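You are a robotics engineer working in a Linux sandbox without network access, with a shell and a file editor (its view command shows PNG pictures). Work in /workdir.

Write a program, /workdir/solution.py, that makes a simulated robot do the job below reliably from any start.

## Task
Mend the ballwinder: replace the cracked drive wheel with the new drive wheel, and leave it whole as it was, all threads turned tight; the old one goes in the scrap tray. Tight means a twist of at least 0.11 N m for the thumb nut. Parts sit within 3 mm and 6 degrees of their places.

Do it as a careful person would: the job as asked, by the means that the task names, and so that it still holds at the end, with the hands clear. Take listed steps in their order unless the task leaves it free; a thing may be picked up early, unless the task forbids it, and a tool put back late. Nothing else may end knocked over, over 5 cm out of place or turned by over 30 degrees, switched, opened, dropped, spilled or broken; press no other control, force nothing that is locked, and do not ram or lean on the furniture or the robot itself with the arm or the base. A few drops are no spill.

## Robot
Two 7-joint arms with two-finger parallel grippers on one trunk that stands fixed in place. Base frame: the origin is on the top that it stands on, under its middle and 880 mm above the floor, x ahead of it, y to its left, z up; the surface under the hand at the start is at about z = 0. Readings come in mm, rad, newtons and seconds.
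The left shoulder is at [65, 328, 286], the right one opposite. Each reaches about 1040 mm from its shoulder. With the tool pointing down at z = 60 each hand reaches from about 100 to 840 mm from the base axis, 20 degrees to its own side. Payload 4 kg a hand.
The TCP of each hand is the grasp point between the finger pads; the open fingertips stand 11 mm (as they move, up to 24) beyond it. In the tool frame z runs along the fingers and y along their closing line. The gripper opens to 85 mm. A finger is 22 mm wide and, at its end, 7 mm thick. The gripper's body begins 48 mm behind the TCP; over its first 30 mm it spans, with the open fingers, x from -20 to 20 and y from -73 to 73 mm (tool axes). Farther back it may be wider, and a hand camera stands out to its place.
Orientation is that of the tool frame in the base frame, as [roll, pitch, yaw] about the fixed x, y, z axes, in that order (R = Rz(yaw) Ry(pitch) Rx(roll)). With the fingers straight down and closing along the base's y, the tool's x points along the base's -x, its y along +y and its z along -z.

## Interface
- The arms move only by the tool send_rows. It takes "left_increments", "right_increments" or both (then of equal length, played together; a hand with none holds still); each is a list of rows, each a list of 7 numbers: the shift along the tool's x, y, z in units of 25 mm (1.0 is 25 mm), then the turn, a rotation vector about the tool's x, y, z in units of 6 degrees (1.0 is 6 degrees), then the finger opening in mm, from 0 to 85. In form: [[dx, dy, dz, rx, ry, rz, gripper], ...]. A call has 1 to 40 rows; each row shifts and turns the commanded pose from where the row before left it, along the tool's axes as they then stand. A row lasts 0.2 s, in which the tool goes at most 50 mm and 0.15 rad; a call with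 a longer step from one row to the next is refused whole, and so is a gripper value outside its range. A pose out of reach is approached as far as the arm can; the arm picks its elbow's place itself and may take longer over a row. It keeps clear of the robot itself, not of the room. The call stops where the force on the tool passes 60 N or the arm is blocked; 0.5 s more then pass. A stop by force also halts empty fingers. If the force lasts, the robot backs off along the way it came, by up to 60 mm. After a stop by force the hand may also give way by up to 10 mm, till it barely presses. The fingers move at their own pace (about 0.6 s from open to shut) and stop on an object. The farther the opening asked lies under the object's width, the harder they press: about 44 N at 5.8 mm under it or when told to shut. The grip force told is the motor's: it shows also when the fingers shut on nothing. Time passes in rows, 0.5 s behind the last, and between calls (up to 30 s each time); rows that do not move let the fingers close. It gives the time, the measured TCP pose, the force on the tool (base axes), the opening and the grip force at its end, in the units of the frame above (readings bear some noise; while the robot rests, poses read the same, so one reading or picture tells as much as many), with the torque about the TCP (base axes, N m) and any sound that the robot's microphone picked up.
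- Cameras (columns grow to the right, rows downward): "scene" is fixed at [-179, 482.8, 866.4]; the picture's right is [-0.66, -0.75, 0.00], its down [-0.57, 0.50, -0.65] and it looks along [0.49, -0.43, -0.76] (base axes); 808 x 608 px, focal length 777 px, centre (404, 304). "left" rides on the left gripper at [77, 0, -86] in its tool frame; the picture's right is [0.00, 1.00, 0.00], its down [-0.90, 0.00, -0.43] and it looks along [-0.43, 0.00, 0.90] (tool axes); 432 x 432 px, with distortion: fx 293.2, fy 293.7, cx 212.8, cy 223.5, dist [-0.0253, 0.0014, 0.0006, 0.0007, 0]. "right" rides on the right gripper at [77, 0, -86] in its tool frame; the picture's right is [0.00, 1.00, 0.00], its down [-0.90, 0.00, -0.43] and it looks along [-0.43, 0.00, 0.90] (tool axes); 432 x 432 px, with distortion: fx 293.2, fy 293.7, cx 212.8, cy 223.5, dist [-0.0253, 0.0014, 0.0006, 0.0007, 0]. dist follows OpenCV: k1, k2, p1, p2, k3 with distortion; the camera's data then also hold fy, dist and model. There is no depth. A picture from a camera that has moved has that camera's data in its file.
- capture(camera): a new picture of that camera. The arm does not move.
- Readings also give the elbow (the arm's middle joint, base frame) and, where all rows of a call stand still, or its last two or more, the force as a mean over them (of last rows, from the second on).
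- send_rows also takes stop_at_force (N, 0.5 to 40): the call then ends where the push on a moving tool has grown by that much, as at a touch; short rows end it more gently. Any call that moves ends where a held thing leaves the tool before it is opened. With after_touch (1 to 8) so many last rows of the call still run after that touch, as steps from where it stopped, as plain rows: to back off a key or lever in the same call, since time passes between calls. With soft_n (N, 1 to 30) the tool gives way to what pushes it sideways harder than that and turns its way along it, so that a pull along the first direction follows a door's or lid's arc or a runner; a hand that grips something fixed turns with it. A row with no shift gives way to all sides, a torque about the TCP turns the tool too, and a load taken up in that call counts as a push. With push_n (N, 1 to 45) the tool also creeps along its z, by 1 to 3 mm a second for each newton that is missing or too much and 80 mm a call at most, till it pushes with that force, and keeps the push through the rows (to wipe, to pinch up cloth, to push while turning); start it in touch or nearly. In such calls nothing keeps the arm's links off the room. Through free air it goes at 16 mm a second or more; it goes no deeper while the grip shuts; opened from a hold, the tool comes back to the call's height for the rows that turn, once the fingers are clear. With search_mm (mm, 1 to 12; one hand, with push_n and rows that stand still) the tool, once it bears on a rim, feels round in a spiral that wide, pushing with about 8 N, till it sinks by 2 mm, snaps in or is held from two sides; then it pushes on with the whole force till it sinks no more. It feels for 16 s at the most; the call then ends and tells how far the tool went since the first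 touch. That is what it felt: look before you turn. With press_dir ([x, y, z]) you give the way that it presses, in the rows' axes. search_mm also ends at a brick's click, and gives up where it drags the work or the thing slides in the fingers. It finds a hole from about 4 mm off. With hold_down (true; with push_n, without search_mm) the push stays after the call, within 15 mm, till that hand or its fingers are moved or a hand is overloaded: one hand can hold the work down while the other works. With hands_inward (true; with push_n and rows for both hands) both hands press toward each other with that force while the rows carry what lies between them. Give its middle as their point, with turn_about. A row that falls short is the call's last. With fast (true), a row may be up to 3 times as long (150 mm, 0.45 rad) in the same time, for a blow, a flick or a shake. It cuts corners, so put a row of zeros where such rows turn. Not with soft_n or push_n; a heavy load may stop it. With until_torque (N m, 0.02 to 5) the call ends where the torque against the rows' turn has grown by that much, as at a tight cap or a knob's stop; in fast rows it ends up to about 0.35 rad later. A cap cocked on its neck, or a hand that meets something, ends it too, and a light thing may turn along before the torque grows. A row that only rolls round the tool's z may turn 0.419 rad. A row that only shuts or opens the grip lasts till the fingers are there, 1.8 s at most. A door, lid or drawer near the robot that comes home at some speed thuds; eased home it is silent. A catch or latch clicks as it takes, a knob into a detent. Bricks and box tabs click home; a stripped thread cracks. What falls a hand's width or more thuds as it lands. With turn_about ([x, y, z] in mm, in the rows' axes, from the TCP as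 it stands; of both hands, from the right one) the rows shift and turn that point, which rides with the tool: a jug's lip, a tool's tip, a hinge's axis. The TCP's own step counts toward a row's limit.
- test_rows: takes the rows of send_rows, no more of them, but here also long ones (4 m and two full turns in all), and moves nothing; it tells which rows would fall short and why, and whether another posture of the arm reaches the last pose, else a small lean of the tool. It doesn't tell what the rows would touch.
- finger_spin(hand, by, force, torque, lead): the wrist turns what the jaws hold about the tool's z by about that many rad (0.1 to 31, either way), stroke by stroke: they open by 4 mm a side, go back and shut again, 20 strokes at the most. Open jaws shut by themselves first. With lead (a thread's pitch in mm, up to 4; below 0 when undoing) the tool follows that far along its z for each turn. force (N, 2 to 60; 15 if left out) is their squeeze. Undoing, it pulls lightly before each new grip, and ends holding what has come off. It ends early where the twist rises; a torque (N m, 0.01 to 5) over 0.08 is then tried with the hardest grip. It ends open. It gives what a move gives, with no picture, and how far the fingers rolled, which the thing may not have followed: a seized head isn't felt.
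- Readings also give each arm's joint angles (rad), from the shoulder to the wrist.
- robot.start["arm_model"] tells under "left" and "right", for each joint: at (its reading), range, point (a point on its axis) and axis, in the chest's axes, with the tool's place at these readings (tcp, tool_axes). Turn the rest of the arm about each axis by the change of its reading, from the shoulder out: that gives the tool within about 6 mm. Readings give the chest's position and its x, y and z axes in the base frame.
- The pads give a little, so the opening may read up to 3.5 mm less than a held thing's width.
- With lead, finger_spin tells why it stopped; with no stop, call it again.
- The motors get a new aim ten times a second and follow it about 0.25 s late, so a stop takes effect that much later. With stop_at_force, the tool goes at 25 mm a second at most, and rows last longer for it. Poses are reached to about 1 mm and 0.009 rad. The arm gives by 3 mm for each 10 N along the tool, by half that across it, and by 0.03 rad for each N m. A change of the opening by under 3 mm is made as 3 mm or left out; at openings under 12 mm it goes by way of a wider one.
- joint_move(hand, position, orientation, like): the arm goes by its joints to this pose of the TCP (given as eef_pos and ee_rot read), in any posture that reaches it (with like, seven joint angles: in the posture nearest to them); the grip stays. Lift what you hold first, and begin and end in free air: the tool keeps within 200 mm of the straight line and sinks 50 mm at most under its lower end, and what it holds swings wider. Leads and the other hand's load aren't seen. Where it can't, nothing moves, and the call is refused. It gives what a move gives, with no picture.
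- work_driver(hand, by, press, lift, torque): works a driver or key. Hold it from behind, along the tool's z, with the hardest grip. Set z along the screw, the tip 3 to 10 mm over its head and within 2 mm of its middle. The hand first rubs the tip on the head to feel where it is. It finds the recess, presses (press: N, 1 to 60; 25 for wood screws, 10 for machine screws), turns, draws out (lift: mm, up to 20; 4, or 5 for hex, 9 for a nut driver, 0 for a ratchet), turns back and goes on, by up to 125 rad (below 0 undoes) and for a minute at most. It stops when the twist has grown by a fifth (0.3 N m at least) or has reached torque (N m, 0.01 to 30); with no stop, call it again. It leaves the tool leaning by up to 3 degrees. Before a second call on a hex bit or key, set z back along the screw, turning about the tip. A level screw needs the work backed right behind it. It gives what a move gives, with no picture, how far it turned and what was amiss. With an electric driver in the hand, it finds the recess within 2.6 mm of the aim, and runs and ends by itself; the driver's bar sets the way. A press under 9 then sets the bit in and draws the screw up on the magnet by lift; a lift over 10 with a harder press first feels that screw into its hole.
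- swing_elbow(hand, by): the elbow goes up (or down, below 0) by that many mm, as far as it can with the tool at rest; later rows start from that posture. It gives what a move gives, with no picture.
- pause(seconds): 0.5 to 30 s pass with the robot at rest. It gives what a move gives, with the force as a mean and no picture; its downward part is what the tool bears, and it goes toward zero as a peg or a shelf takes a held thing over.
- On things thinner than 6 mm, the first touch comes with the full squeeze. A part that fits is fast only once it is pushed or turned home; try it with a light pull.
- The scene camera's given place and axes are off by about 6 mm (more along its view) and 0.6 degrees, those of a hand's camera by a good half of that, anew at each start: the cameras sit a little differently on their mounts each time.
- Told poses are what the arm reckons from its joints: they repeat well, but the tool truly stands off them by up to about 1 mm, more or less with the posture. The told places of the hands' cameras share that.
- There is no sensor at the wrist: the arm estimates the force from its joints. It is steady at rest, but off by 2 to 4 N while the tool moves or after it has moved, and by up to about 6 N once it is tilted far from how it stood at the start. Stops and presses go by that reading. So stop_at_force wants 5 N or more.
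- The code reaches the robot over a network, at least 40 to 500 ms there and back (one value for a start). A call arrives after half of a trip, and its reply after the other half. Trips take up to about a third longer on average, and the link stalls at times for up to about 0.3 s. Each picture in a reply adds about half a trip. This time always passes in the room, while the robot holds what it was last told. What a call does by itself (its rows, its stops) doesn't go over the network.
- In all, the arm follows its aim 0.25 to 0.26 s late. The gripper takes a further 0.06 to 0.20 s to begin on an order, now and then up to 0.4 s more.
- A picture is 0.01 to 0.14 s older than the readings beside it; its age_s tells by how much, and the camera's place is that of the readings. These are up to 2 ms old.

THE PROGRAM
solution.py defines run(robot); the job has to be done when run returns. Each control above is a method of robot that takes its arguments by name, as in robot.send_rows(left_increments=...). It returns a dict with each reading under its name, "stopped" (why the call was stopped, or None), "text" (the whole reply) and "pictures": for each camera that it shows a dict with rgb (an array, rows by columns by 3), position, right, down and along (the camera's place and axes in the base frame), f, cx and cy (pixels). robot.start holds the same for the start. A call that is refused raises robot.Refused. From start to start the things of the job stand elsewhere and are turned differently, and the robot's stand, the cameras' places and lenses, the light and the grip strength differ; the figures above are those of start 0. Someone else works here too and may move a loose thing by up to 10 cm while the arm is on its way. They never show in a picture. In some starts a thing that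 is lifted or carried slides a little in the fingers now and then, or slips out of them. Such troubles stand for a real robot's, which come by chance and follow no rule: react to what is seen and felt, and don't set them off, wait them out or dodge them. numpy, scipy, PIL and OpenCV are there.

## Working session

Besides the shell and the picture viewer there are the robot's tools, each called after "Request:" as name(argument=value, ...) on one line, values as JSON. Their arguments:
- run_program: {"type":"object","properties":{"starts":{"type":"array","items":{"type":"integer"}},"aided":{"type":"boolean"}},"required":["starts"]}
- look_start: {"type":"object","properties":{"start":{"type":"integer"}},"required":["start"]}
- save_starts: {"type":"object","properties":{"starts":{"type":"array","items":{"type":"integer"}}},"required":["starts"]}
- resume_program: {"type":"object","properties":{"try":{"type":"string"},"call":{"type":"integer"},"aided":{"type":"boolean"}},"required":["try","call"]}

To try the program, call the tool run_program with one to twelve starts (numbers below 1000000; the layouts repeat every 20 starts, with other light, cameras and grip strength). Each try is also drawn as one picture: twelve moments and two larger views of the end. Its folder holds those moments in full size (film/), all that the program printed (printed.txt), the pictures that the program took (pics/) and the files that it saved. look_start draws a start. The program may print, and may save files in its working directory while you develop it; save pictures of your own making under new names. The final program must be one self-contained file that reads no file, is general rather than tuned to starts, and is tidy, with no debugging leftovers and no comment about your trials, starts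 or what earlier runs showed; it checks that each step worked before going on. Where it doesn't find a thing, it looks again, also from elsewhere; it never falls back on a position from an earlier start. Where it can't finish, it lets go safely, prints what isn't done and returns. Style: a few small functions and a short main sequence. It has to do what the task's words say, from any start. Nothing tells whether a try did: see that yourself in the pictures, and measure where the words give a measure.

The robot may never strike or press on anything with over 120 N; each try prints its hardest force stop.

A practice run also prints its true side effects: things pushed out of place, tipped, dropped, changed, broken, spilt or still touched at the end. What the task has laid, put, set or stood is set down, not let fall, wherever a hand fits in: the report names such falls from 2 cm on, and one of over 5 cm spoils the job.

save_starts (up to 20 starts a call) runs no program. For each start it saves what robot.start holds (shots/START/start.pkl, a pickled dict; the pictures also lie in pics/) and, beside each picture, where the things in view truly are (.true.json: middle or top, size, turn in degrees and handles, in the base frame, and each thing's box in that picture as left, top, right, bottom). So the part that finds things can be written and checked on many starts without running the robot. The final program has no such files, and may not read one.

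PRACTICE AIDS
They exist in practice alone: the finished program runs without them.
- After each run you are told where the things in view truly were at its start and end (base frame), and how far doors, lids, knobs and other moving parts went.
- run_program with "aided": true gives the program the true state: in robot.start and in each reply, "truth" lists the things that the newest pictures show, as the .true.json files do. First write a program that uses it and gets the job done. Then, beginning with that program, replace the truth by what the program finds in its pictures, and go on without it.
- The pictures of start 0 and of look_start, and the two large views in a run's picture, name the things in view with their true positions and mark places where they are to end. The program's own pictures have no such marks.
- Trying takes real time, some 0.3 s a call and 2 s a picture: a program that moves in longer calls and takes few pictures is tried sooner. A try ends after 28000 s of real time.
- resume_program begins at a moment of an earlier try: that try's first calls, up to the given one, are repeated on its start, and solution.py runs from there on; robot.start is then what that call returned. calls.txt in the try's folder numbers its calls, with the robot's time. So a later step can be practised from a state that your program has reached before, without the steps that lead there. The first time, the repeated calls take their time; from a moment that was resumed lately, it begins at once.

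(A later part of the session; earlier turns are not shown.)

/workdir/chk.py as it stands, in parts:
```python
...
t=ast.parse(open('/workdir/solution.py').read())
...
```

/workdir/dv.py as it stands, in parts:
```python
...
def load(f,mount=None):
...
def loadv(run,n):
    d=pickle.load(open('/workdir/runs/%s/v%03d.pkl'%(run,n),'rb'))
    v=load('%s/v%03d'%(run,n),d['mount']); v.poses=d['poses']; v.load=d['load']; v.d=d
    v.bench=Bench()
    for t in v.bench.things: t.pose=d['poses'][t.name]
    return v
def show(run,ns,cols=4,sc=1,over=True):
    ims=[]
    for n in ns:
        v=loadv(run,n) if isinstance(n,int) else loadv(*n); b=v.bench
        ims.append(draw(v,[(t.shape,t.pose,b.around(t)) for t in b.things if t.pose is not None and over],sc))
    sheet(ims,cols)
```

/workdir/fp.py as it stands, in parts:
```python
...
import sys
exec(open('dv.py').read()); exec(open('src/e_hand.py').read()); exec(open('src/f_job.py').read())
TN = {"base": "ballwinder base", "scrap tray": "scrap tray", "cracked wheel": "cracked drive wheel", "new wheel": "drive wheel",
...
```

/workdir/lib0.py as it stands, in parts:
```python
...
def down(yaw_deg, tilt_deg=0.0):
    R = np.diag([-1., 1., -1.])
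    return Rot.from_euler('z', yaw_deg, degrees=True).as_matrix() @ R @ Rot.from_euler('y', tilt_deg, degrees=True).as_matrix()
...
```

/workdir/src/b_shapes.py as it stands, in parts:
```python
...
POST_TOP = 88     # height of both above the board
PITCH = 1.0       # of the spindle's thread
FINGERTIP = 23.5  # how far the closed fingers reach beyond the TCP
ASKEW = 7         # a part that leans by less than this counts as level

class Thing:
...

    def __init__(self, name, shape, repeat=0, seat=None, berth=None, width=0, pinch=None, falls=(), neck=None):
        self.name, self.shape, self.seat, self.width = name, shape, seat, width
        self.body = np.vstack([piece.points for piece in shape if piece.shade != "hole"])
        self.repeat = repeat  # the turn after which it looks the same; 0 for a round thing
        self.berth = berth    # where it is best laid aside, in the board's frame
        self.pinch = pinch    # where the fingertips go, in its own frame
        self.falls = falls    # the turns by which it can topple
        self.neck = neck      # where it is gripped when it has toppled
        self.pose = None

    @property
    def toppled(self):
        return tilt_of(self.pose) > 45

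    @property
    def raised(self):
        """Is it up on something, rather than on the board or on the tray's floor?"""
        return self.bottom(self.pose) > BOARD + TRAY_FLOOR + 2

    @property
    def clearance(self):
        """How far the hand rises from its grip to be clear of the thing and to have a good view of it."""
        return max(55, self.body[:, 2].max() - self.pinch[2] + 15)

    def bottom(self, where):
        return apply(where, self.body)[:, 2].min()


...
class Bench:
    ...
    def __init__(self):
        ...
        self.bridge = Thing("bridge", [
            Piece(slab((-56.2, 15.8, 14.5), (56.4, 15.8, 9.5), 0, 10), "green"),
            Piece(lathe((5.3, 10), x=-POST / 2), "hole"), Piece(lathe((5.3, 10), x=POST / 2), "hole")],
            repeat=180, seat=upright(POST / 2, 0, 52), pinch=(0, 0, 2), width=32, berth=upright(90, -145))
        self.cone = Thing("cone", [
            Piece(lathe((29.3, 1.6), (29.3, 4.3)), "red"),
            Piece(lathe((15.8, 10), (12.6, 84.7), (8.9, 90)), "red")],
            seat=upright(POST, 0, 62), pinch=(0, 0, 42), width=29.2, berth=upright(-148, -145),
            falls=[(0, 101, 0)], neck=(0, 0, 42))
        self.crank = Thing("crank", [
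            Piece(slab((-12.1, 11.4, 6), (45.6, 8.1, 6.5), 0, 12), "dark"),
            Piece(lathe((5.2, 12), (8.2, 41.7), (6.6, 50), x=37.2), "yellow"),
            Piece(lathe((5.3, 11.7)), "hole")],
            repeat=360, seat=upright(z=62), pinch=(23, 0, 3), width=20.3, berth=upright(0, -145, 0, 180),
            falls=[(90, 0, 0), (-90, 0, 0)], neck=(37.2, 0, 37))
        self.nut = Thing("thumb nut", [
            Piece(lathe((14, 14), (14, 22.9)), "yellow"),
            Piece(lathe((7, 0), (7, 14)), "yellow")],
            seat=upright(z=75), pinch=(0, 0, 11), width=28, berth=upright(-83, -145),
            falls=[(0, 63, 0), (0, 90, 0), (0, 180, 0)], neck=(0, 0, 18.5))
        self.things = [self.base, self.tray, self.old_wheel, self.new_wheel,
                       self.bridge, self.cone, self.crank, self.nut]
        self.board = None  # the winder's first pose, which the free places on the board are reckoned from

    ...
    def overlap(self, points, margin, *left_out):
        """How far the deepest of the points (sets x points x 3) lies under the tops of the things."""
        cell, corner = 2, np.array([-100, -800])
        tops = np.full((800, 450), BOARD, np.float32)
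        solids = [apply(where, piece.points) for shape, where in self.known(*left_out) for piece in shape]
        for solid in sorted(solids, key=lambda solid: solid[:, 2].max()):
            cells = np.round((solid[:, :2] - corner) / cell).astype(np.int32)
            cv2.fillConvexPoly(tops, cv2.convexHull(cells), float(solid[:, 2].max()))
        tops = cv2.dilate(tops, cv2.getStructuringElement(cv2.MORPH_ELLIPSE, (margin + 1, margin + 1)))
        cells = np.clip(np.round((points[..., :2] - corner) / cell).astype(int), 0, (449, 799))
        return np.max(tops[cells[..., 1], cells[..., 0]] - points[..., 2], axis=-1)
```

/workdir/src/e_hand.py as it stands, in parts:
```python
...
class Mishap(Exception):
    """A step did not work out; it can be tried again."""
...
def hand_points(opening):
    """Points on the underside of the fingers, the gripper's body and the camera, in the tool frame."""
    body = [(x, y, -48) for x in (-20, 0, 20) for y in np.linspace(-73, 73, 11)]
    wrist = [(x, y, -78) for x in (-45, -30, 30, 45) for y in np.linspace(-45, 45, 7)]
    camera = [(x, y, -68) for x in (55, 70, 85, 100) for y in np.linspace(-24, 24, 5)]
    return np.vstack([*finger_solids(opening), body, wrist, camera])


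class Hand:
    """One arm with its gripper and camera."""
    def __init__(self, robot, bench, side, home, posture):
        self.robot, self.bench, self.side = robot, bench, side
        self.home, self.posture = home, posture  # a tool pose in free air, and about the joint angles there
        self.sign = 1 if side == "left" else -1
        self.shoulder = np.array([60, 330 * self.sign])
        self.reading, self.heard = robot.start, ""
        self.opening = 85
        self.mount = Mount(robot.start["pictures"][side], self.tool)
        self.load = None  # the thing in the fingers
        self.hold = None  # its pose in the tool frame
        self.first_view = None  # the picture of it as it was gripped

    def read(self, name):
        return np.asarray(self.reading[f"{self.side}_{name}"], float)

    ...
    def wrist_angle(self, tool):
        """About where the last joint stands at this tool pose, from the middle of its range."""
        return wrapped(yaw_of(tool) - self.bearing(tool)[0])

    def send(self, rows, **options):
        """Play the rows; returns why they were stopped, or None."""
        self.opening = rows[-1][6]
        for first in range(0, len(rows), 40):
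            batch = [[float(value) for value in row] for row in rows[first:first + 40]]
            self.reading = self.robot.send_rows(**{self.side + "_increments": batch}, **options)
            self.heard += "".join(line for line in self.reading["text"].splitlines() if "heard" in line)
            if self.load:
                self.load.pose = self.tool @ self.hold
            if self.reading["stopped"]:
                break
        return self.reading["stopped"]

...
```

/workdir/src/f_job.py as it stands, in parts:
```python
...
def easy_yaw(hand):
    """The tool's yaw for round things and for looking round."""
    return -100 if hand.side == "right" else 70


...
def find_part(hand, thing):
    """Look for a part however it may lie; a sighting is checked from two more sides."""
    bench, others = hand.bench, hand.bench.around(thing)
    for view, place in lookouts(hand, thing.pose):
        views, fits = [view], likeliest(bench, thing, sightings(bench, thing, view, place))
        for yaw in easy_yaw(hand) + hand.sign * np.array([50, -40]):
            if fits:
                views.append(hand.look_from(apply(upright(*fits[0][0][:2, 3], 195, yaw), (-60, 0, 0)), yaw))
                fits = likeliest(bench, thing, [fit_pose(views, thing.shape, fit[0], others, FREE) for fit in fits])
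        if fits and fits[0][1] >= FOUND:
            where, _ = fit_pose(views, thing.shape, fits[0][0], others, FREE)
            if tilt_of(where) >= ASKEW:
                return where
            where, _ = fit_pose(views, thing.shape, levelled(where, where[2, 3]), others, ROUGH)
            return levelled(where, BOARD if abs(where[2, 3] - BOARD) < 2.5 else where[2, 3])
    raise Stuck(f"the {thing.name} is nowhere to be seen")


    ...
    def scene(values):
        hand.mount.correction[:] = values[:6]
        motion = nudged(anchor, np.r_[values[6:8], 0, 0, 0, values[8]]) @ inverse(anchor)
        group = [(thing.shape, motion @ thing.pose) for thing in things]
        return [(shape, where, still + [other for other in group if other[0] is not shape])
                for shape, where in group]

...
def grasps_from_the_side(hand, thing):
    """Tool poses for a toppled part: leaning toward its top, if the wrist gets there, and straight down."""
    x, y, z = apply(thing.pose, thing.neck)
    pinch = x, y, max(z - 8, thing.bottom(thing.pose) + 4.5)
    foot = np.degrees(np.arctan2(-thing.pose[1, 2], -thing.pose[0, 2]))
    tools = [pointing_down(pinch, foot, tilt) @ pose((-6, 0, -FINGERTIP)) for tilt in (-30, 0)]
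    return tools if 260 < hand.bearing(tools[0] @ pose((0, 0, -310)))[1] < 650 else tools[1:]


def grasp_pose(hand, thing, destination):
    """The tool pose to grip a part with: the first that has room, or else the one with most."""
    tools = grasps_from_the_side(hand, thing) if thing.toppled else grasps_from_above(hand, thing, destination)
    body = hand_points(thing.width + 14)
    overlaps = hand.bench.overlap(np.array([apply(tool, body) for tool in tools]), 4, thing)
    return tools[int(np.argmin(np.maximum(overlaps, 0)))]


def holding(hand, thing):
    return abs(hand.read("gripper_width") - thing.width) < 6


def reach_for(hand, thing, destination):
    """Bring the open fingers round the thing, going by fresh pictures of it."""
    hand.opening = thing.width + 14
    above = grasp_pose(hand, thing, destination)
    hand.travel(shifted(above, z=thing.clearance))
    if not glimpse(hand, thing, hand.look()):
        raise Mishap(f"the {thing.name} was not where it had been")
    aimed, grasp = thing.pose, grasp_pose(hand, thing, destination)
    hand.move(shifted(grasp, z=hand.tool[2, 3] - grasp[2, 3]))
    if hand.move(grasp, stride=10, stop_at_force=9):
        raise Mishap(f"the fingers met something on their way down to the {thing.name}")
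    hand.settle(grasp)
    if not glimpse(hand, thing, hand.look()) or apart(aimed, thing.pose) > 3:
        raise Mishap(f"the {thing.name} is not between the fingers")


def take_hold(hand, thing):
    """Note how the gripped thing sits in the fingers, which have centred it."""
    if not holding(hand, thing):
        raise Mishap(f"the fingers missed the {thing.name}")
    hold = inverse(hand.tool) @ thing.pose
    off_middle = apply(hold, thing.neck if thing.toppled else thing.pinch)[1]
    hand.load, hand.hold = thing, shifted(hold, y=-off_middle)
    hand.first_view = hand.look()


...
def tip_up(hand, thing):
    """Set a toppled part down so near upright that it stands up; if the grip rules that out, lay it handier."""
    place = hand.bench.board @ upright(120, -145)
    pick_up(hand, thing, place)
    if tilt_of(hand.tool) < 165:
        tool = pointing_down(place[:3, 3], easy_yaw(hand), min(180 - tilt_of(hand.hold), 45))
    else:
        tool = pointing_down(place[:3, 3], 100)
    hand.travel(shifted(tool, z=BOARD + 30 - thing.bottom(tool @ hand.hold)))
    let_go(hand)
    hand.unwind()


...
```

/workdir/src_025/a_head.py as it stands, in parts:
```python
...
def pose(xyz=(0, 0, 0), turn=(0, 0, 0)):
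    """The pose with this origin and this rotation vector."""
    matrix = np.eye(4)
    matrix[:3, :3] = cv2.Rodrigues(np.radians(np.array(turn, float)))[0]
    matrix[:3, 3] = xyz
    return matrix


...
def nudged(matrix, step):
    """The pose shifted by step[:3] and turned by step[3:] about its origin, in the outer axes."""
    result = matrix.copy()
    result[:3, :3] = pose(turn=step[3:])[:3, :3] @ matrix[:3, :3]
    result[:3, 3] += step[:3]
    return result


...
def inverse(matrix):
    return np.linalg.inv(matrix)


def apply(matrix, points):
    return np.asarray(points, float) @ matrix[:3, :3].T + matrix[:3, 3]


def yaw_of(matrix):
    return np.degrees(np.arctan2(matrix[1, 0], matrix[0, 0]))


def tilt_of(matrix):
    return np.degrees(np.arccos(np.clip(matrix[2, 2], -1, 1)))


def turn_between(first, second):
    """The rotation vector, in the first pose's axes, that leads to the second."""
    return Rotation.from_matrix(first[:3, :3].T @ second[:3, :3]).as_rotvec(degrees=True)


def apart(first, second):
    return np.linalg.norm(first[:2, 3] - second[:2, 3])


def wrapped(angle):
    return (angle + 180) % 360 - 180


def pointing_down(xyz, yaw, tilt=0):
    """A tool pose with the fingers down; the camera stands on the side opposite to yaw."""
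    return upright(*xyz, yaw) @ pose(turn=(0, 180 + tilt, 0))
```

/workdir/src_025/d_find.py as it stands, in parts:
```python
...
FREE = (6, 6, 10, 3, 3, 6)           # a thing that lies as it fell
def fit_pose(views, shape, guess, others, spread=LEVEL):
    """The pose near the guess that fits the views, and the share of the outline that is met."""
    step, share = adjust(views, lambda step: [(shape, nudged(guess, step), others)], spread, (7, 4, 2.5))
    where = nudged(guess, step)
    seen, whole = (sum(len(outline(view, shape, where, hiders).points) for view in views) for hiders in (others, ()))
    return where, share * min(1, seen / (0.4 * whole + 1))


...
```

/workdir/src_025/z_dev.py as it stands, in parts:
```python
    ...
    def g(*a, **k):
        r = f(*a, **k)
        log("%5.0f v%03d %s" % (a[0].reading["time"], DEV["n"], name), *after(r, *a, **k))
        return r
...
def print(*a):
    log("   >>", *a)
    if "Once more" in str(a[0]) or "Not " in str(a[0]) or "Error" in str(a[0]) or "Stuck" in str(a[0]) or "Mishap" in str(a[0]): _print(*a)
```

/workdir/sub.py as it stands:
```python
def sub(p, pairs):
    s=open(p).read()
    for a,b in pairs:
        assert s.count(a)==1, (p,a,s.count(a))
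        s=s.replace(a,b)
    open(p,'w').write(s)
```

```bash
cd /workdir; f(){ grep -v -E "glimpse|likeness|empty_hand" runs/026_start$1/log.txt | cut -c1-200 | sed -n "$2"; }; echo == 120; f 120 1,28p; echo == 121; f 121 7,22p;  f 121 '/DROP (.crank/,+18p'; echo == 122; f 122 '/DROP/,+200p' | grep -v -E "TQ|torque|take_hold|follow_slide" | head -50
```

```text
== 120
   37 v004 calibrate [ 0.9 -3.   6.1  0.2  3.9 -3. ] err[-0.1 -0.2  0.5] yaw+0.6
   37 v004 measure_winder err[0.1 1.1 0. ] yaw+0.8 TILT3
  162 v006 take_hold thumb nut err[ 0.2  0.  -0. ] w 28.1 34.2
  166     send ['heard: thud', 'stopped in row 9 (right hand): the held thing left the tool; the commanded pose is now the measured one'] stopped in row 9 (right hand): the held thing left the tool [4
   >> Once more: the right hand did not get where it was sent.
   !! thumb nut believed [400.2  -3.  115.8] tool [400.1  -2.8 151.1] w 0.0 true ([476.0, -5.0, 21.0], 66.0, 29, [1.0, 40.0])
  178 v010 measure_again >> base err[-0.1 -0.2  0.5] yaw+0.6 crank err[1.  1.2 0. ] yaw+0.6 TILT5
  220 v013 find_part >> found thumb nut [484.  -17.8  17.3] tilt 59 err[ 4.4 -3.6  2.2] TILT29
   >> Once more: the fingers met something on their way down to the thumb nut.
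   !! thumb nut believed [481.3 -15.6  17.3] tool [473.7   5.5  58.8] w 41.5 true ([477.0, -5.0, 20.0], 66.0, 31, [1.0, 40.0])
  241 v018 measure_again >> base err[-0.1 -0.2  0.5] yaw+0.6 crank err[1.1 2.2 0. ] yaw+0.7 TILT5
  282 v021 find_part >> found thumb nut [479.1  -6.2   4.5] tilt 0 err[ 2.1 -1.2 -4. ] TILT31
   >> Once more: the fingers met something on their way down to the thumb nut.
   !! thumb nut believed [479.2  -5.4   4.5] tool [478.6  -4.4  66.4] w 42.0 true ([477.0, -5.0, 20.0], 67.0, 34, [0.0, 40.0])
  303 v026 measure_again >> base err[-0.1 -0.2  0.5] yaw+0.6 crank err[1.1 2.1 0. ] yaw+1.1 TILT5
  344 v029 find_part >> found thumb nut [480.   -5.9   4.7] tilt 0 err[ 3.  -0.9 -3.8] TILT34
   >> Once more: the fingers met something on their way down to the thumb nut.
   !! thumb nut believed [480.2  -5.2   4.7] tool [480.1  -5.3  66.7] w 42.0 true ([477.0, -5.0, 19.0], 68.0, 37, [-1.0, 40.0])
  365 v034 measure_again >> base err[-0.1 -0.2  0.5] yaw+0.6 crank err[1.1 2.1 0. ] yaw+0.9 TILT5
  407 v037 find_part >> found thumb nut [480.2  -6.4   2.9] tilt 0 err[ 3.2 -1.4 -4.6] TILT37
   >> Once more: the fingers met something on their way down to the thumb nut.
   !! thumb nut believed [480.3  -5.8   2.9] tool [480.2  -4.6  61. ] w 41.5 true ([478.0, -5.0, 18.0], 70.0, 45, [-4.0, 39.0])
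  428 v042 measure_again >> base err[-0.1 -0.2  0.5] yaw+0.6 crank err[1.  2.2 0. ] yaw+0.5 TILT5
  470 v045 find_part >> found thumb nut [481.4  -6.1  35.2] tilt 178 err[ 3.1 -1.4  5.7] TILT45
   >> Once more: the thumb nut was not where it had been.
   !! thumb nut believed [481.4  -6.1  35.2] tool [474.7 -11.5  94. ] w 42.5 true ([478.0, -5.0, 18.0], 70.0, 45, [-4.0, 39.0])
  499 v050 measure_again >> base err[-0.1 -0.2  0.5] yaw+0.6 crank err[1.1 2.1 0. ] yaw+1.0 TILT5
  540 v053 find_part >> found thumb nut [481.4  -7.1  34.4] tilt 179 err[ 3.1 -2.1  4.9] TILT45
== 121
  216 v016 take_hold cone err[-0.2 -0.7 -0. ] w 29.1 31.5
  219     send ['heard: pop'] None [204.3 206.3 109.9]
   >> DROP ('cone', 0) [273.  187.5 150. ]
  223     send ['heard: thud'] None [273.  187.6 150.1]
   >> Once more: the cone slipped out of the fingers.
   !! cone believed [273.  187.6 150.1] tool [272.9 187.7 216.4] w 0.0 true ([349.0, 211.0, 32.0], -76.0, 101, [-4.0, 67.0])
  237 v020 measure_again >> base err[-0.1 -0.   0.5] yaw+0.2 crank err[ 0.5 -0.7  0. ] yaw-0.1
  270 v023 find_part >> found cone [305.  201.3  42.7] tilt 102 err[-1.2  0.2  1.1] TILT101
  284 v026 take_hold cone err[-0.5  0.5  1.1] TILT101 w 31.6 31.4
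   >> let go cone tilt 102 [ 1.4  1.1  0.7  1.  -0.6  1.3 -2.2] [146.1  32.  483. ]
  298     send ['right hand out of reach, approached as far as the arm can: row 4 (row 4: joint 4, 6 at its end (1 is at the shoulder); short by 36.0 mm and 0.0 rad)'] None None
   >> Once more: the cone had toppled.
   !! cone believed [341.8 286.1  42.8] tool [280.3  -0.6 339.7] w 43.1 true ([350.0, 243.0, 32.0], -169.0, 101, [-4.0, 67.0])
  324 v030 measure_again >> base err[-0.1 -0.   0.5] yaw+0.2 crank err[ 0.5 -0.7  0. ] yaw-0.1
  351 v033 find_part >> found cone [340.9 286.7  42.6] tilt 102 err[-0.5  0.6  1.3] TILT101
  368 v036 take_hold cone err[ 0.6 -0.9  1.3] TILT101 w 30.8 31.6
   >> DROP ('crank', 1) [213.4 109.9 149.9]
   >> Once more: the crank slipped out of the fingers.
   !! crank believed [213.7 110.1 149.8] tool [201.7  88.9 176.8] w 0.0 true ([264.0, 47.0, 22.0], -119.0, 91, [7.0, 36.0])
  670 v085 measure_again >> base err[-0.1 -0.   0.5] yaw+0.2 crank err[-58.7  48.6 152.8] yaw-0.4 TILT91
  712 v088 find_part >> found crank [294.   49.3  23.7] tilt 91 err[ 0.  -0.2  0.1] yaw-0.1 TILT91
   >> Once more: the fingers met something on their way down to the crank.
   !! crank believed [294.1  49.3  23.7] tool [249.1  33.2  55.2] w 34.4 true ([264.0, 47.0, 22.0], -119.0, 91, [7.0, 36.0])
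  734 v093 measure_again >> base err[-0.1 -0.   0.5] yaw+0.2 crank err[0.1 0.2 0.1] yaw-0.7 TILT91
  848 v100 find_part >> found crank [293.9  49.8  24.3] tilt 91 err[-0.1  0.3  0.7] yaw-0.1 TILT91
   >> Once more: the fingers met something on their way down to the crank.
   !! crank believed [293.7  49.8  24.3] tool [248.8  33.7  55. ] w 34.4 true ([264.0, 47.0, 22.0], -119.0, 91, [7.0, 36.0])
  870 v105 measure_again >> base err[-0.1 -0.   0.5] yaw+0.2 crank err[-0.3  0.8  0.7] yaw-0.8 TILT91
  911 v108 find_part >> found crank [293.9  49.6  24.1] tilt 91 err[-0.1  0.2  0.5] yaw-0.1 TILT91
   >> Once more: the fingers met something on their way down to the crank.
   !! crank believed [293.8  49.5  24.1] tool [248.1  33.1  55. ] w 33.9 true ([264.0, 47.0, 22.0], -119.0, 91, [7.0, 36.0])
  934 v113 measure_again >> base err[-0.1 -0.   0.5] yaw+0.2 crank err[-0.2  0.4  0.5] yaw-0.7 TILT91
  975 v116 find_part >> found crank [294.   49.7  24.2] tilt 91 err[-0.   0.3  0.8] yaw-0.3 TILT91
   >> Once more: the fingers met something on their way down to the crank.
   !! crank believed [294.   49.8  24.2] tool [249.5  33.   55.3] w 33.9 true ([264.0, 47.0, 22.0], -119.0, 91, [7.0, 36.0])
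== 122
   >> DROP ('thumb nut', 0) [270.5 -65.5 149.7]
   >> Once more: the thumb nut slipped out of the fingers.
   !! thumb nut believed [270.6 -65.4 149.6] tool [270.6 -65.4 184.6] w 0.0 true ([387.0, 13.0, 24.0], 179.0, 180, [12.0, 35.0])
  171 v010 measure_again >> base err[ 0.5 -0.3  0.5] yaw-0.2 crank err[0.4 2.  0. ] yaw-0.6 TILT5
  213 v013 find_part >> found thumb nut [386.9  11.6  35.9] tilt 177 err[ 0.5 -1.5  0.4] TILT180
   >> let go thumb nut tilt 102 [-0.1  1.  -0.9  2.2 -0.1 -0.3  1.1] [ 406.9 -371.   520. ]
   >> Once more: the thumb nut had toppled.
   !! thumb nut believed [399.9  52.7  31.2] tool [280.    0.3 339.8] w 43.7 true ([398.0, 55.0, 24.0], 60.0, 64, [4.0, 43.0])
  257 v020 measure_again >> base err[ 0.5 -0.3  0.5] yaw-0.2 crank err[0.5 1.9 0. ] yaw-0.1 TILT5
  298 v023 find_part >> found thumb nut [397.7  44.1  18.4] tilt 64 err[ 1.3 -0.7 -0.6] TILT64
   >> let go thumb nut tilt 64 [ 1.2  0.8  0.6  1.6 -0.5  0.9 -1.8] [178.  -51.9 579.1]
   >> Once more: the thumb nut had toppled.
   !! thumb nut believed [397.8  60.   18.5] tool [280.5  -0.3 339.4] w 43.3 true ([399.0, 50.0, 24.0], -99.0, 64, [4.0, 43.0])
  346 v030 measure_again >> base err[ 0.5 -0.3  0.5] yaw-0.2 crank err[0.4 2.  0. ] yaw-0.6 TILT5
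  388 v033 find_part >> found thumb nut [397.7  61.5  20.8] tilt 68 err[0.7 1.  1.1] TILT64
   >> let go thumb nut tilt 3 [ 0.   0.8 -0.7  2.1  0.1 -0.1  0.9] [ 371.  -324.1  569.9]
   >> Once more: the thumb nut had toppled.
   !! thumb nut believed [402.8  60.8  13.8] tool [279.5   0.3 339.7] w 43.7 true ([401.0, 63.0, 24.0], 70.0, 0, [12.0, 35.0])
  434 v040 measure_again >> base err[ 0.5 -0.3  0.5] yaw-0.2 crank err[0.5 1.9 0. ] yaw+0.1 TILT5
  476 v043 find_part >> found thumb nut [401.6  62.9  12. ] tilt 0 err[ 0.6 -0.1 -0.5]
  531     send ['heard: pop'] None [255.1   6.4 109.7]
  563 v064 find scrap tray err[ 0.6 -0.2  0. ] yaw-0.3
  596 v070 find new wheel err[ 5.3 -2.7  0. ]
  608 v073 calibrate [ 4.2  0.4 -6.2 -5.8  2.3  0.7] err[-0.2  0.3  0. ]
  629 v077 lower_onto_seat base err[ 0.5 -0.3  0.5] yaw-0.2 end [-1.4  1.1 -0.1] [-3.3  0.1 -0.5]
  658 v082 lower_onto_seat base err[ 0.5 -0.3  0.5] yaw-0.2 end [ 0.4  0.4 -0.2] [-1.  -1.3  4.5]
   >> DROP ('cone', 1) [318.   -4.6 149. ]
   >> Once more: the cone slipped out of the fingers.
   !! cone believed [318.2  -4.8 148.8] tool [318.1  -5.  214.2] w 0.0 true ([399.0, 18.0, 32.0], -70.0, 101, [-15.0, 79.0])
  690 v090 measure_again >> base err[ 0.5 -0.3  0.5] yaw-0.2 crank err[ 0.8 -0.7 -0. ] yaw-0.0
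  730 v093 find_part >> found cone [360.1  -2.3  43.8] tilt 103 err[ 0.3 -0.5  2. ] TILT101
   >> let go cone tilt 28 [-0.1  0.8 -0.8  2.2  0.3 -0.2  0.6] [ 369.  -357.2  570.8]
   >> Once more: the cone had toppled.
   !! cone believed [398.   43.2  26. ] tool [280.1   0.4 339.5] w 43.3 true ([398.0, 42.0, 57.0], 27.0, 0, [12.0, 102.0])
  773 v100 measure_again >> base err[ 0.5 -0.3  0.5] yaw-0.2 crank err[ 0.8 -0.7 -0. ] yaw-0.0
  813 v103 find_part >> found cone [398.9  42.3  12. ] tilt 0 err[ 0.9  0.3 -0. ]
  827     send ['stopped in row 4 (right hand): the held thing left the tool; the commanded pose is now the measured one'] stopped in row 4 (right hand): the held thing left the tool [381.   37.7 123.
   >> Once more: the right hand did not get where it was sent.
   !! cone believed [381.   37.7 123.8] tool [380.9  37.1 188.9] w 0.0 true ([400.0, 40.0, 57.0], 36.0, 0, [12.0, 102.0])
  839 v110 measure_again >> base err[ 0.5 -0.3  0.5] yaw-0.2 crank err[ 0.8 -0.7 -0. ] yaw-0.0
  878 v113 find_part >> found cone [401.2  39.2  12. ] tilt 0 err[ 1.2 -0.8  0. ]
  896 v117 lower_onto_seat base err[ 0.5 -0.3  0.5] yaw-0.2 end [-0.6 -0.3  1.4] [-0.7 -1.   3.2]
  900     send ['heard: snap'] None [254.7   6.5  74. ]
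  923 v122 lower_onto_seat base err[ 0.5 -0.3  0.5] yaw-0.2 end [ 0.2  0.3 -0.6] [-1.8 -1.5  2.9]
  946 v127 lower_onto_seat base err[ 0.5 -0.3  0.5] yaw-0.2 end [-0.   0.2  5.9] [ 0.2 -0.4  3.4]
 1111 v127 screw_down 6.16 [ 0.7  0.4 -0.3  2.2  0.2  0.6  1. ]
 1123 v131 inspect err[1.2 0.2 0. ] err[ 0.8 -0.3  0. ] yaw-0.8 err[ 0.7 -0.5  0. ] err[-0.1  0.6  0. ] yaw+1.2 TILT3 err[-0.9 -0.  -0.5]
   >> The new wheel is in, the winder is whole and the cracked wheel lies in the scrap tray.
END drive wheel [253.0, -71.0, 51.0] -85.0 0 [38.0, 64.0]
END winder bridge [254.0, -32.0, 69.0] -90.0 0 [64.0, 74.0]
```

View /workdir/runs/026_start120/film.png

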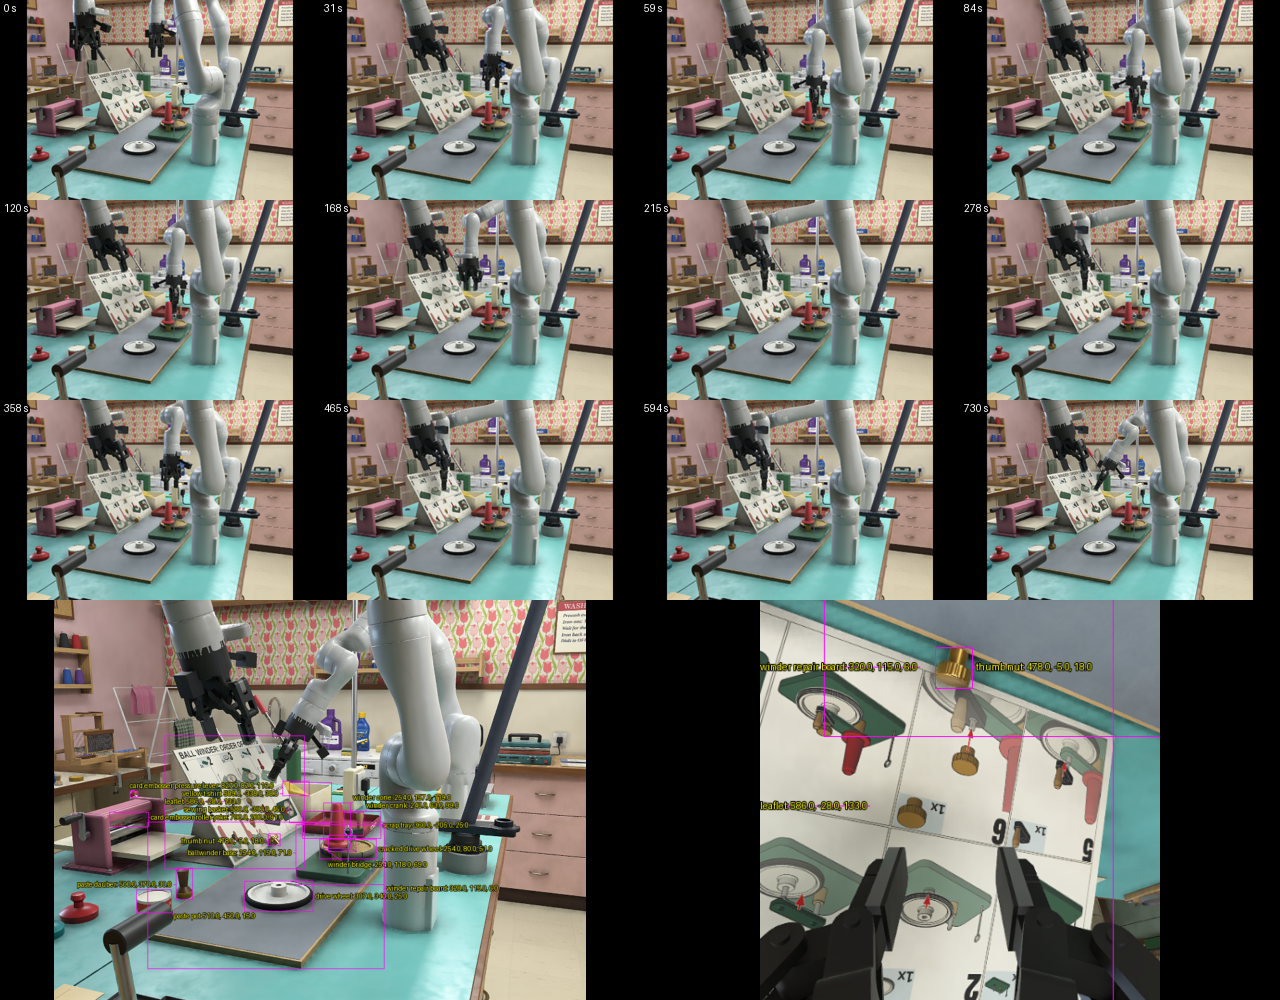

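```bash
cd /workdir && python3 - <<'E'
import json,glob,numpy as np
for s in range(20):
    f=glob.glob(f'shots/{s}/**/*scene.true.json',recursive=True)[0]
    T=json.load(open(f)); T=T if isinstance(T,list) else T.get('things',T)
    d={t['name']:t for t in T if 'centre' in t}
    if s==0:
        for n in ('leaflet','winder repair board','paste dauber','paste pot'): print(d[n])
    c=np.array(d['cracked drive wheel']['centre'][:2])
    print(s,c,*[(n[-7:],(np.array(d[n]['centre'][:2])-c).tolist(),d[n]['yaw']) for n in ('leaflet','winder repair board','paste dauber','drive wheel') if n in d])
E
python3 - <<'E'
from dv import *
show('026_start120',[11,12,13,14,19,20,21,22],over=False)
E
```

```text
{'name': 'leaflet', 'centre': [580.0, -28.0, 133.0], 'size': [420.0, 193.0, 265.0], 'yaw': -90.0, 'tilt': 0, 'foot_top_z': [0.0, 265.0], 'box': [158, 46, 467, 334]}
{'name': 'winder repair board', 'centre': [320.0, 115.0, 6.0], 'size': [880.0, 296.0, 12.0], 'yaw': -90.0, 'tilt': 0, 'foot_top_z': [0.0, 12.0], 'box': [3, 182, 653, 608]}
{'name': 'paste dauber', 'centre': [500.0, 370.0, 30.0], 'size': [32.0, 32.0, 59.0], 'yaw': 90.0, 'tilt': 0, 'foot_top_z': [0.0, 59.0]}
{'name': 'paste pot', 'centre': [510.0, 450.0, 15.0], 'size': [62.0, 62.0, 29.0], 'yaw': -90.0, 'tilt': 0, 'foot_top_z': [0.0, 29.0]}
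0 [254.  80.] ('leaflet', [326.0, -108.0], -90.0) ('r board', [66.0, 35.0], -90.0) (' dauber', [246.0, 290.0], 90.0) ('e wheel', [53.0, 260.0], -8.0)
1 [204. 130.] ('leaflet', [332.0, -100.0], -88.0) ('r board', [66.0, 35.0], -90.0) (' dauber', [246.0, 290.0], 90.0) ('e wheel', [62.0, 248.0], 161.0)
2 [254. -70.] ('leaflet', [326.0, -108.0], -90.0) ('r board', [66.0, 35.0], -90.0) (' dauber', [246.0, 290.0], 90.0) ('e wheel', [94.0, 325.0], -34.0)
3 [254. -20.] ('leaflet', [326.0, -108.0], -90.0) ('r board', [66.0, 35.0], -90.0) (' dauber', [246.0, 290.0], 90.0) ('e wheel', [21.0, 277.0], -153.0)
4 [254.  30.] ('leaflet', [326.0, -108.0], -90.0) ('r board', [66.0, 35.0], -90.0) (' dauber', [246.0, 290.0], 90.0) ('e wheel', [68.0, 263.0], -49.0)
5 [204.  30.] ('leaflet', [326.0, -108.0], -90.0) ('r board', [66.0, 35.0], -90.0) (' dauber', [246.0, 290.0], 90.0) ('e wheel', [29.0, 280.0], 147.0)
6 [254.  30.] ('leaflet', [326.0, -108.0], -90.0) ('r board', [66.0, 35.0], -90.0) (' dauber', [246.0, 290.0], 90.0) ('e wheel', [105.0, 283.0], 139.0)
7 [254. -70.] ('leaflet', [340.0, -103.0], -93.0) ('r board', [66.0, 35.0], -90.0) (' dauber', [246.0, 290.0], 90.0) ('e wheel', [70.0, 343.0], -104.0)
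8 [254.  30.] ('leaflet', [326.0, -108.0], -90.0) ('r board', [66.0, 35.0], -90.0) (' dauber', [246.0, 290.0], 90.0) ('e wheel', [25.0, 235.0], 7.0)
9 [254. -20.] ('leaflet', [326.0, -108.0], -90.0) ('r board', [66.0, 35.0], -90.0) (' dauber', [246.0, 290.0], 90.0) ('e wheel', [68.0, 327.0], -90.0)
10 [254.  30.] ('leaflet', [326.0, -108.0], -90.0) ('r board', [66.0, 35.0], -90.0) (' dauber', [246.0, 290.0], 90.0) ('e wheel', [86.0, 324.0], 100.0)
11 [254.  30.] ('leaflet', [338.0, -98.0], -90.0) ('r board', [66.0, 35.0], -90.0) (' dauber', [246.0, 290.0], 90.0) ('e wheel', [55.0, 277.0], -34.0)
12 [254.  30.] ('leaflet', [343.0, -98.0], -91.0) ('r board', [66.0, 35.0], -90.0) (' dauber', [246.0, 290.0], 90.0) ('e wheel', [103.0, 323.0], -36.0)
13 [254.  30.] ('leaflet', [326.0, -108.0], -90.0) ('r board', [66.0, 35.0], -90.0) (' dauber', [246.0, 290.0], 90.0) ('e wheel', [70.0, 297.0], 38.0)
14 [254.  80.] ('leaflet', [326.0, -108.0], -90.0) ('r board', [66.0, 35.0], -90.0) (' dauber', [246.0, 290.0], 90.0) ('e wheel', [100.0, 353.0], 93.0)
15 [254.  30.] ('leaflet', [341.0, -103.0], -92.0) ('r board', [66.0, 35.0], -90.0) (' dauber', [246.0, 290.0], 90.0) ('e wheel', [94.0, 299.0], -72.0)
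16 [254.  30.] ('leaflet', [348.0, -100.0], -91.0) ('r board', [66.0, 35.0], -90.0) (' dauber', [246.0, 290.0], 90.0) ('e wheel', [76.0, 305.0], -131.0)
17 [254.  30.] ('leaflet', [326.0, -108.0], -90.0) ('r board', [66.0, 35.0], -90.0) (' dauber', [246.0, 290.0], 90.0) ('e wheel', [103.0, 291.0], 150.0)
18 [254.  30.] ('leaflet', [326.0, -108.0], -90.0) ('r board', [66.0, 35.0], -90.0) (' dauber', [246.0, 290.0], 90.0) ('e wheel', [36.0, 276.0], -70.0)
19 [254.  30.] ('leaflet', [326.0, -108.0], -90.0) ('r board', [66.0, 35.0], -90.0) (' dauber', [246.0, 290.0], 90.0) ('e wheel', [21.0, 263.0], 153.0)
```

View /workdir/my/m1.png

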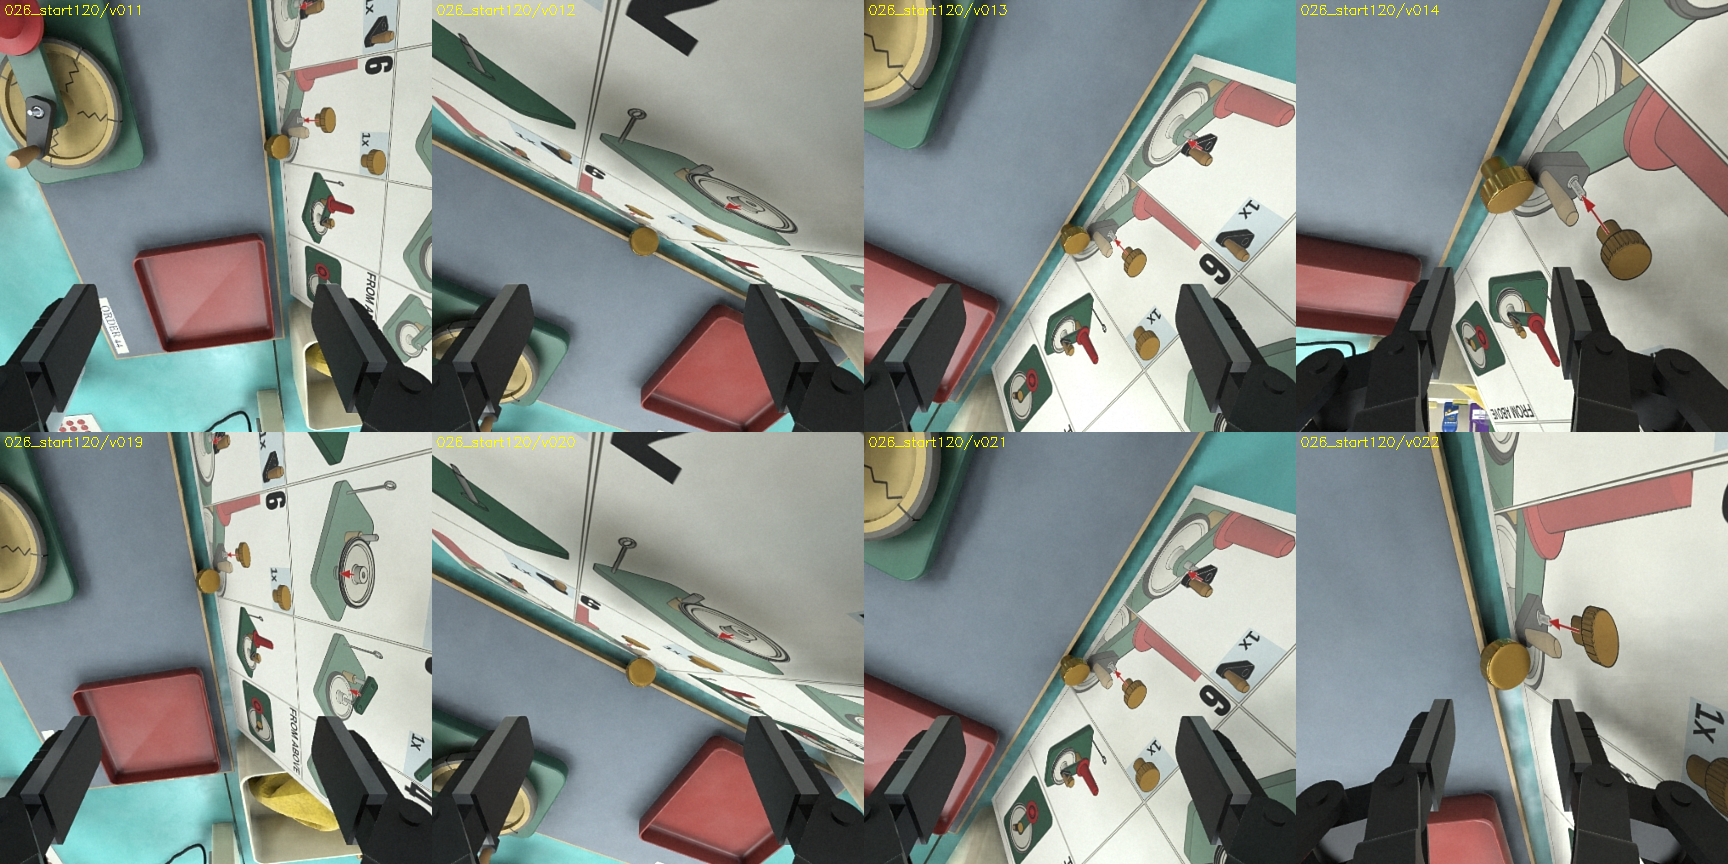

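```bash
cd /workdir && python3 - <<'E'
from sub import sub
sub('src/b_shapes.py',[
('''PITCH = 1.0       # of the spindle's thread
''','''PITCH = 1.0       # of the spindle's thread
MARGIN = 228      # from the spindle to the foot of the leaflet, which leans back behind the board
'''),
('''pinch=None, falls=(), neck=None):''','''pinch=None, falls=(), necks=()):'''),
('''        self.neck = neck      # where it is gripped when it has toppled
''','''        self.necks = necks    # where it can be gripped when it has toppled: across its axis (0) or along it (90)
'''),
('''    @property
    def raised(self):''','''    @property
    def heading(self):
        """The direction in which the top of a toppled thing points."""
        return np.degrees(np.arctan2(self.pose[1, 2], self.pose[0, 2]))

    @property
    def raised(self):'''),
('''falls=[(0, 101, 0)], neck=(0, 0, 42))''','''falls=[(0, 101, 0)], necks=[((0, 0, 42), 0), ((0, 0, 70), 0)])'''),
('''(-90, 0, 0)], neck=(37.2, 0, 37))''','''(-90, 0, 0)], necks=[((37.2, 0, 37), 0), ((6, 0, 6), 90)])'''),
('''(0, 180, 0)], neck=(0, 0, 18.5))''','''(0, 180, 0)], necks=[((0, 0, 18.5), 0), ((0, 0, 11.5), 90)])'''),
('''        return np.max(tops[cells[..., 1], cells[..., 0]] - points[..., 2], axis=-1)
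''','''        return np.max(tops[cells[..., 1], cells[..., 0]] - points[..., 2], axis=-1)

    def trespass(self, points):
        """How far the deepest of the points (sets x points x 3) lies under the slope of the leaflet."""
        return np.max(1.4 * (-apply(inverse(self.board), points)[..., 1] - MARGIN) - points[..., 2], axis=-1)
'''),
])
sub('src/e_hand.py',[
('''        self.first_view = None  # the picture of it as it was gripped
''','''        self.first_view = None  # the picture of it as it was gripped
        self.blocked = []  # grips that the fingers did not get down to
'''),
('''    def send(self, rows, **options):''','''    def manages(self, tool):
        """Does the arm get to this tool pose, with the wrist neither cramped nor stretched?"""
        return 260 < self.bearing(tool @ pose((0, 0, -310)))[1] < 650 and abs(self.wrist_angle(tool)) < 165

    def send(self, rows, **options):'''),
])
sub('src/f_job.py',[
('''            where, _ = fit_pose(views, thing.shape, fits[0][0], others, FREE)
            if tilt_of(where) >= ASKEW:
''','''            where = fits[0][0]
            for _ in range(4):
                where, _ = fit_pose(views, thing.shape, where, others, FREE)
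            if tilt_of(where) >= ASKEW:
'''),
('''    """Tool poses for a toppled part: leaning toward its top, if the wrist gets there, and straight down."""
    x, y, z = apply(thing.pose, thing.neck)
    pinch = x, y, max(z - 8, thing.bottom(thing.pose) + 4.5)
    foot = np.degrees(np.arctan2(-thing.pose[1, 2], -thing.pose[0, 2]))
    tools = [pointing_down(pinch, foot, tilt) @ pose((-6, 0, -FINGERTIP)) for tilt in (-30, 0)]
    return tools if 260 < hand.bearing(tools[0] @ pose((0, 0, -310)))[1] < 650 else tools[1:]
''','''    """Tool poses for a toppled part. The first leans toward its top, so that it can be stood up."""
    def tool(neck, turn, tilt):
        x, y, z = apply(thing.pose, neck)
        pinch = x, y, max(z - 8, thing.bottom(thing.pose) + 4.5)
        return pointing_down(pinch, thing.heading + turn, tilt) @ pose((tilt / 5, 0, -FINGERTIP))

    tools = [tool(thing.necks[0][0], 180, -30)]
    tools += [tool(neck, turn + flip, tilt) for tilt in (0, 25) for neck, turn in thing.necks for flip in (0, 180)]
    return [tool for tool in tools if hand.manages(tool)] or tools[1:]
'''),
('''    body = hand_points(thing.width + 14)
    overlaps = hand.bench.overlap(np.array([apply(tool, body) for tool in tools]), 4, thing)
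    return tools[int(np.argmin(np.maximum(overlaps, 0)))]


def holding(hand, thing):
    return abs(hand.read("gripper_width") - thing.width) < 6
''','''    points = np.array([apply(tool, hand_points(thing.width + 14)) for tool in tools])
    overlaps = np.maximum(hand.bench.overlap(points, 4, thing), hand.bench.trespass(points))
    failures = [sum(apart(tool, other) < 12 and np.linalg.norm(turn_between(tool, other)) < 18
                    for other in hand.blocked) for tool in tools]
    return tools[int(np.argmin(np.maximum(overlaps, 0) + 15 * np.array(failures)))]


def holding(hand, thing):
    return abs(hand.read("gripper_width") - thing.width) < (11 if thing.toppled else 6)
'''),
('''        raise Mishap(f"the fingers met something on their way down to the {thing.name}")
''','''        hand.blocked.append(grasp)
        raise Mishap(f"the fingers met something on their way down to the {thing.name}")
'''),
('''    off_middle = apply(hold, thing.neck if thing.toppled else thing.pinch)[1]
''','''    off_middle = 0 if thing.toppled else apply(hold, thing.pinch)[1]
'''),
('''    if tilt_of(hand.tool) < 165:
        tool = pointing_down(place[:3, 3], easy_yaw(hand), min(180 - tilt_of(hand.hold), 45))
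    else:
        tool = pointing_down(place[:3, 3], 100)
''','''    tool = pointing_down(place[:3, 3], easy_yaw(hand), min(180 - tilt_of(hand.hold), 45))
    if tilt_of(tool @ hand.hold) > tilt_of(thing.pose) - 55:
        tool = nudged(hand.tool, np.r_[place[:3, 3] - hand.tool[:3, 3], 0, 0, -80 - thing.heading])
'''),
])
E
./build.sh drop; python3 chk.py
cat > gp.py <<'E'
from dv import *
for f in ('e_hand','f_job'): exec(open(f'/workdir/src/{f}.py').read())
class H:
    def __init__(s,b,side): s.bench=b; s.side=side; s.sign=1 if side=='left' else -1; s.shoulder=np.array([60,330*s.sign]); s.blocked=[]
    bearing=Hand.bearing; wrist_angle=Hand.wrist_angle; manages=Hand.manages
for run,n,name in (('026_start120',14,'nut'),('026_start120',22,'nut'),('026_start120',46,'nut'),('026_start121',89,'crank'),('026_start121',24,'cone'),('026_start122',94,'cone'),('026_start122',14,'nut'),('026_start122',24,'nut'),('025_start122',14,'nut'),('025_start120',100,'crank')):
    v=loadv(run,n); b=v.bench; b.board=b.base.pose; t=getattr(b,name); h=H(b,'right')
    print(run,n,name,t.pose[:3,3],'tilt %.0f heading %.0f'%(tilt_of(t.pose),t.heading))
    for k in range(3):
        t0=time.time(); g=grasp_pose(h,t,t.pose); P=apply(g,hand_points(t.width+14))[None]
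        hold=inverse(g)@t.pose; tool=pointing_down((0,0,0),-100,min(180-tilt_of(hold),45))
        print('    ',g[:3,3],'yaw %.0f lean %.0f'%(wrapped(yaw_of(g)+180),180-tilt_of(g)),'ov',b.overlap(P,4,t),b.trespass(P),'-> %.0f'%tilt_of(tool@hold),'%.2fs'%(time.time()-t0))
        h.blocked.append(g)
E
python3 gp.py
```

```text
1309 solution.py
undefined set()
unused []
026_start120 14 nut [484.   -17.85  17.35] tilt 59 heading 111
     [475.39 -10.55  39.23] yaw -159 lean 25 ov [-2.1] [5.53] -> 61 0.01s
     [480.43  -8.61  39.32] yaw 21 lean 0 ov [-4.72] [8.12] -> 69 0.01s
     [476.32   2.05  42.16] yaw 111 lean 25 ov [-5.03] [11.85] -> 69 0.01s
026_start120 22 nut [479.1   -6.18   4.49] tilt 0 heading 0
     [479.1   -6.18  38.99] yaw 0 lean 0 ov [-4.39] [-6.24] -> 0 0.02s
     [471.55  -8.93  41.28] yaw -160 lean 20 ov [-4.28] [-2.71] -> 0 0.02s
     [471.06  -6.18  41.28] yaw 180 lean 20 ov [-4.28] [-15.01] -> 0 0.03s
026_start120 46 nut [481.37  -6.13  35.19] tilt 178 heading -139
     [476.79 -10.11  39.71] yaw -139 lean 25 ov [-2.58] [14.33] -> 162 0.01s
     [477.51  -2.33  39.71] yaw 131 lean 25 ov [-2.58] [16.93] -> 160 0.01s
     [480.86  -6.57  39.8 ] yaw -139 lean 0 ov [-5.2] [17.68] -> 137 0.01s
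026_start121 89 crank [294.01  49.25  23.72] tilt 91 heading 151
     [243.67  34.85  40.26] yaw -29 lean 0 ov [12.91] [-250.41] -> 46 0.01s
     [285.86  46.95  40.26] yaw -119 lean 0 ov [12.91] [-183.51] -> 91 0.01s
     [243.67  34.85  40.26] yaw 151 lean 0 ov [12.91] [-233.72] -> 136 0.01s
026_start121 24 cone [304.98 201.31  42.73] tilt 102 heading 13
     [344.96 210.53  49.23] yaw 13 lean 0 ov [-14.72] [-124.03] -> 147 0.01s
     [344.96 210.53  49.23] yaw -167 lean 0 ov [-14.72] [-94.79] -> 57 0.01s
     [371.61 216.67  43.24] yaw 13 lean 0 ov [-8.73] [-80.7] -> 147 0.01s
026_start122 94 cone [360.14  -2.28  43.82] tilt 103 heading 27
     [402.58  19.16  50.03] yaw -153 lean 30 ov [-13.04] [-5.37] -> 28 0.01s
     [396.73  16.2   50.18] yaw 27 lean 0 ov [-15.67] [-115.48] -> 148 0.01s
     [396.73  16.2   50.18] yaw -153 lean 0 ov [-15.67] [-98.51] -> 58 0.01s
026_start122 14 nut [386.88  11.58  35.91] tilt 177 heading -5
     [394.42  10.94  40.12] yaw 175 lean 30 ov [-3.05] [-1.51] -> 102 0.01s
     [387.89  11.5   40.27] yaw -5 lean 0 ov [-5.67] [-131.65] -> 138 0.01s
     [387.89  11.5   40.27] yaw 175 lean 0 ov [-5.67] [-98.65] -> 132 0.01s
026_start122 24 nut [397.68  44.08  18.35] tilt 64 heading 81
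     [400.26  60.49  41.99] yaw 81 lean 0 ov [-7.39] [-90.88] -> 109 0.01s
     [400.26  60.49  41.99] yaw -99 lean 0 ov [-7.39] [-90.88] -> 19 0.01s
     [399.28  54.28  39.94] yaw 171 lean 0 ov [-5.34] [-81.38] -> 72 0.01s
025_start122 14 nut [285.89 -67.64  49.02] tilt 0 heading 0
     [285.89 -67.64  83.52] yaw 170 lean 0 ov [-11.02] [-283.05] -> 0 0.02s
     [285.89 -67.64  83.52] yaw -10 lean 0 ov [-11.02] [-314.01] -> 0 0.02s
     [293.8  -69.04  85.8 ] yaw -10 lean 20 ov [-10.9] [-301.93] -> 0 0.03s
025_start120 100 crank [445.18 188.68  23.8 ] tilt 92 heading 80
     [440.36 195.64  40.17] yaw 170 lean 0 ov [-5.] [-22.52] -> 92 0.01s
     [440.36 195.64  40.17] yaw -10 lean 0 ov [-5.] [-53.54] -> 92 0.01s
     [414.28 226.34  40.09] yaw -100 lean 25 ov [-2.43] [-71.93] -> 72 0.01s
```

```bash
cd /workdir && cat fp3.py; grep -h "find_part" runs/02[3-6]_start*/log.txt | wc -l
```

```text
exec(open('fp.py').read().split('if __name__')[0])
cases=[('023_start123',(24,25,27),'bridge'),('023_start120',(14,17,18),'bridge'),('024_start123',(55,56,57),'new wheel'),('024_start123',(38,39,40),'cracked wheel'),('024_start123',(24,25,26),'bridge'),('024_start123',(70,71,72),'new wheel'),
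 ('024_start120',(14,15,16),'crank'),('024_start121',(19,20,21),'cone'),('024_start122',(60,61,62),'cone')]+[('024_start120',(n-2,n-1,n),'thumb nut') for n in (72,80,96,88,104,109)]+[('023_start122',(8,9),'thumb nut')]
for c in cases[int(sys.argv[1])::2]: test(*c)
91
```

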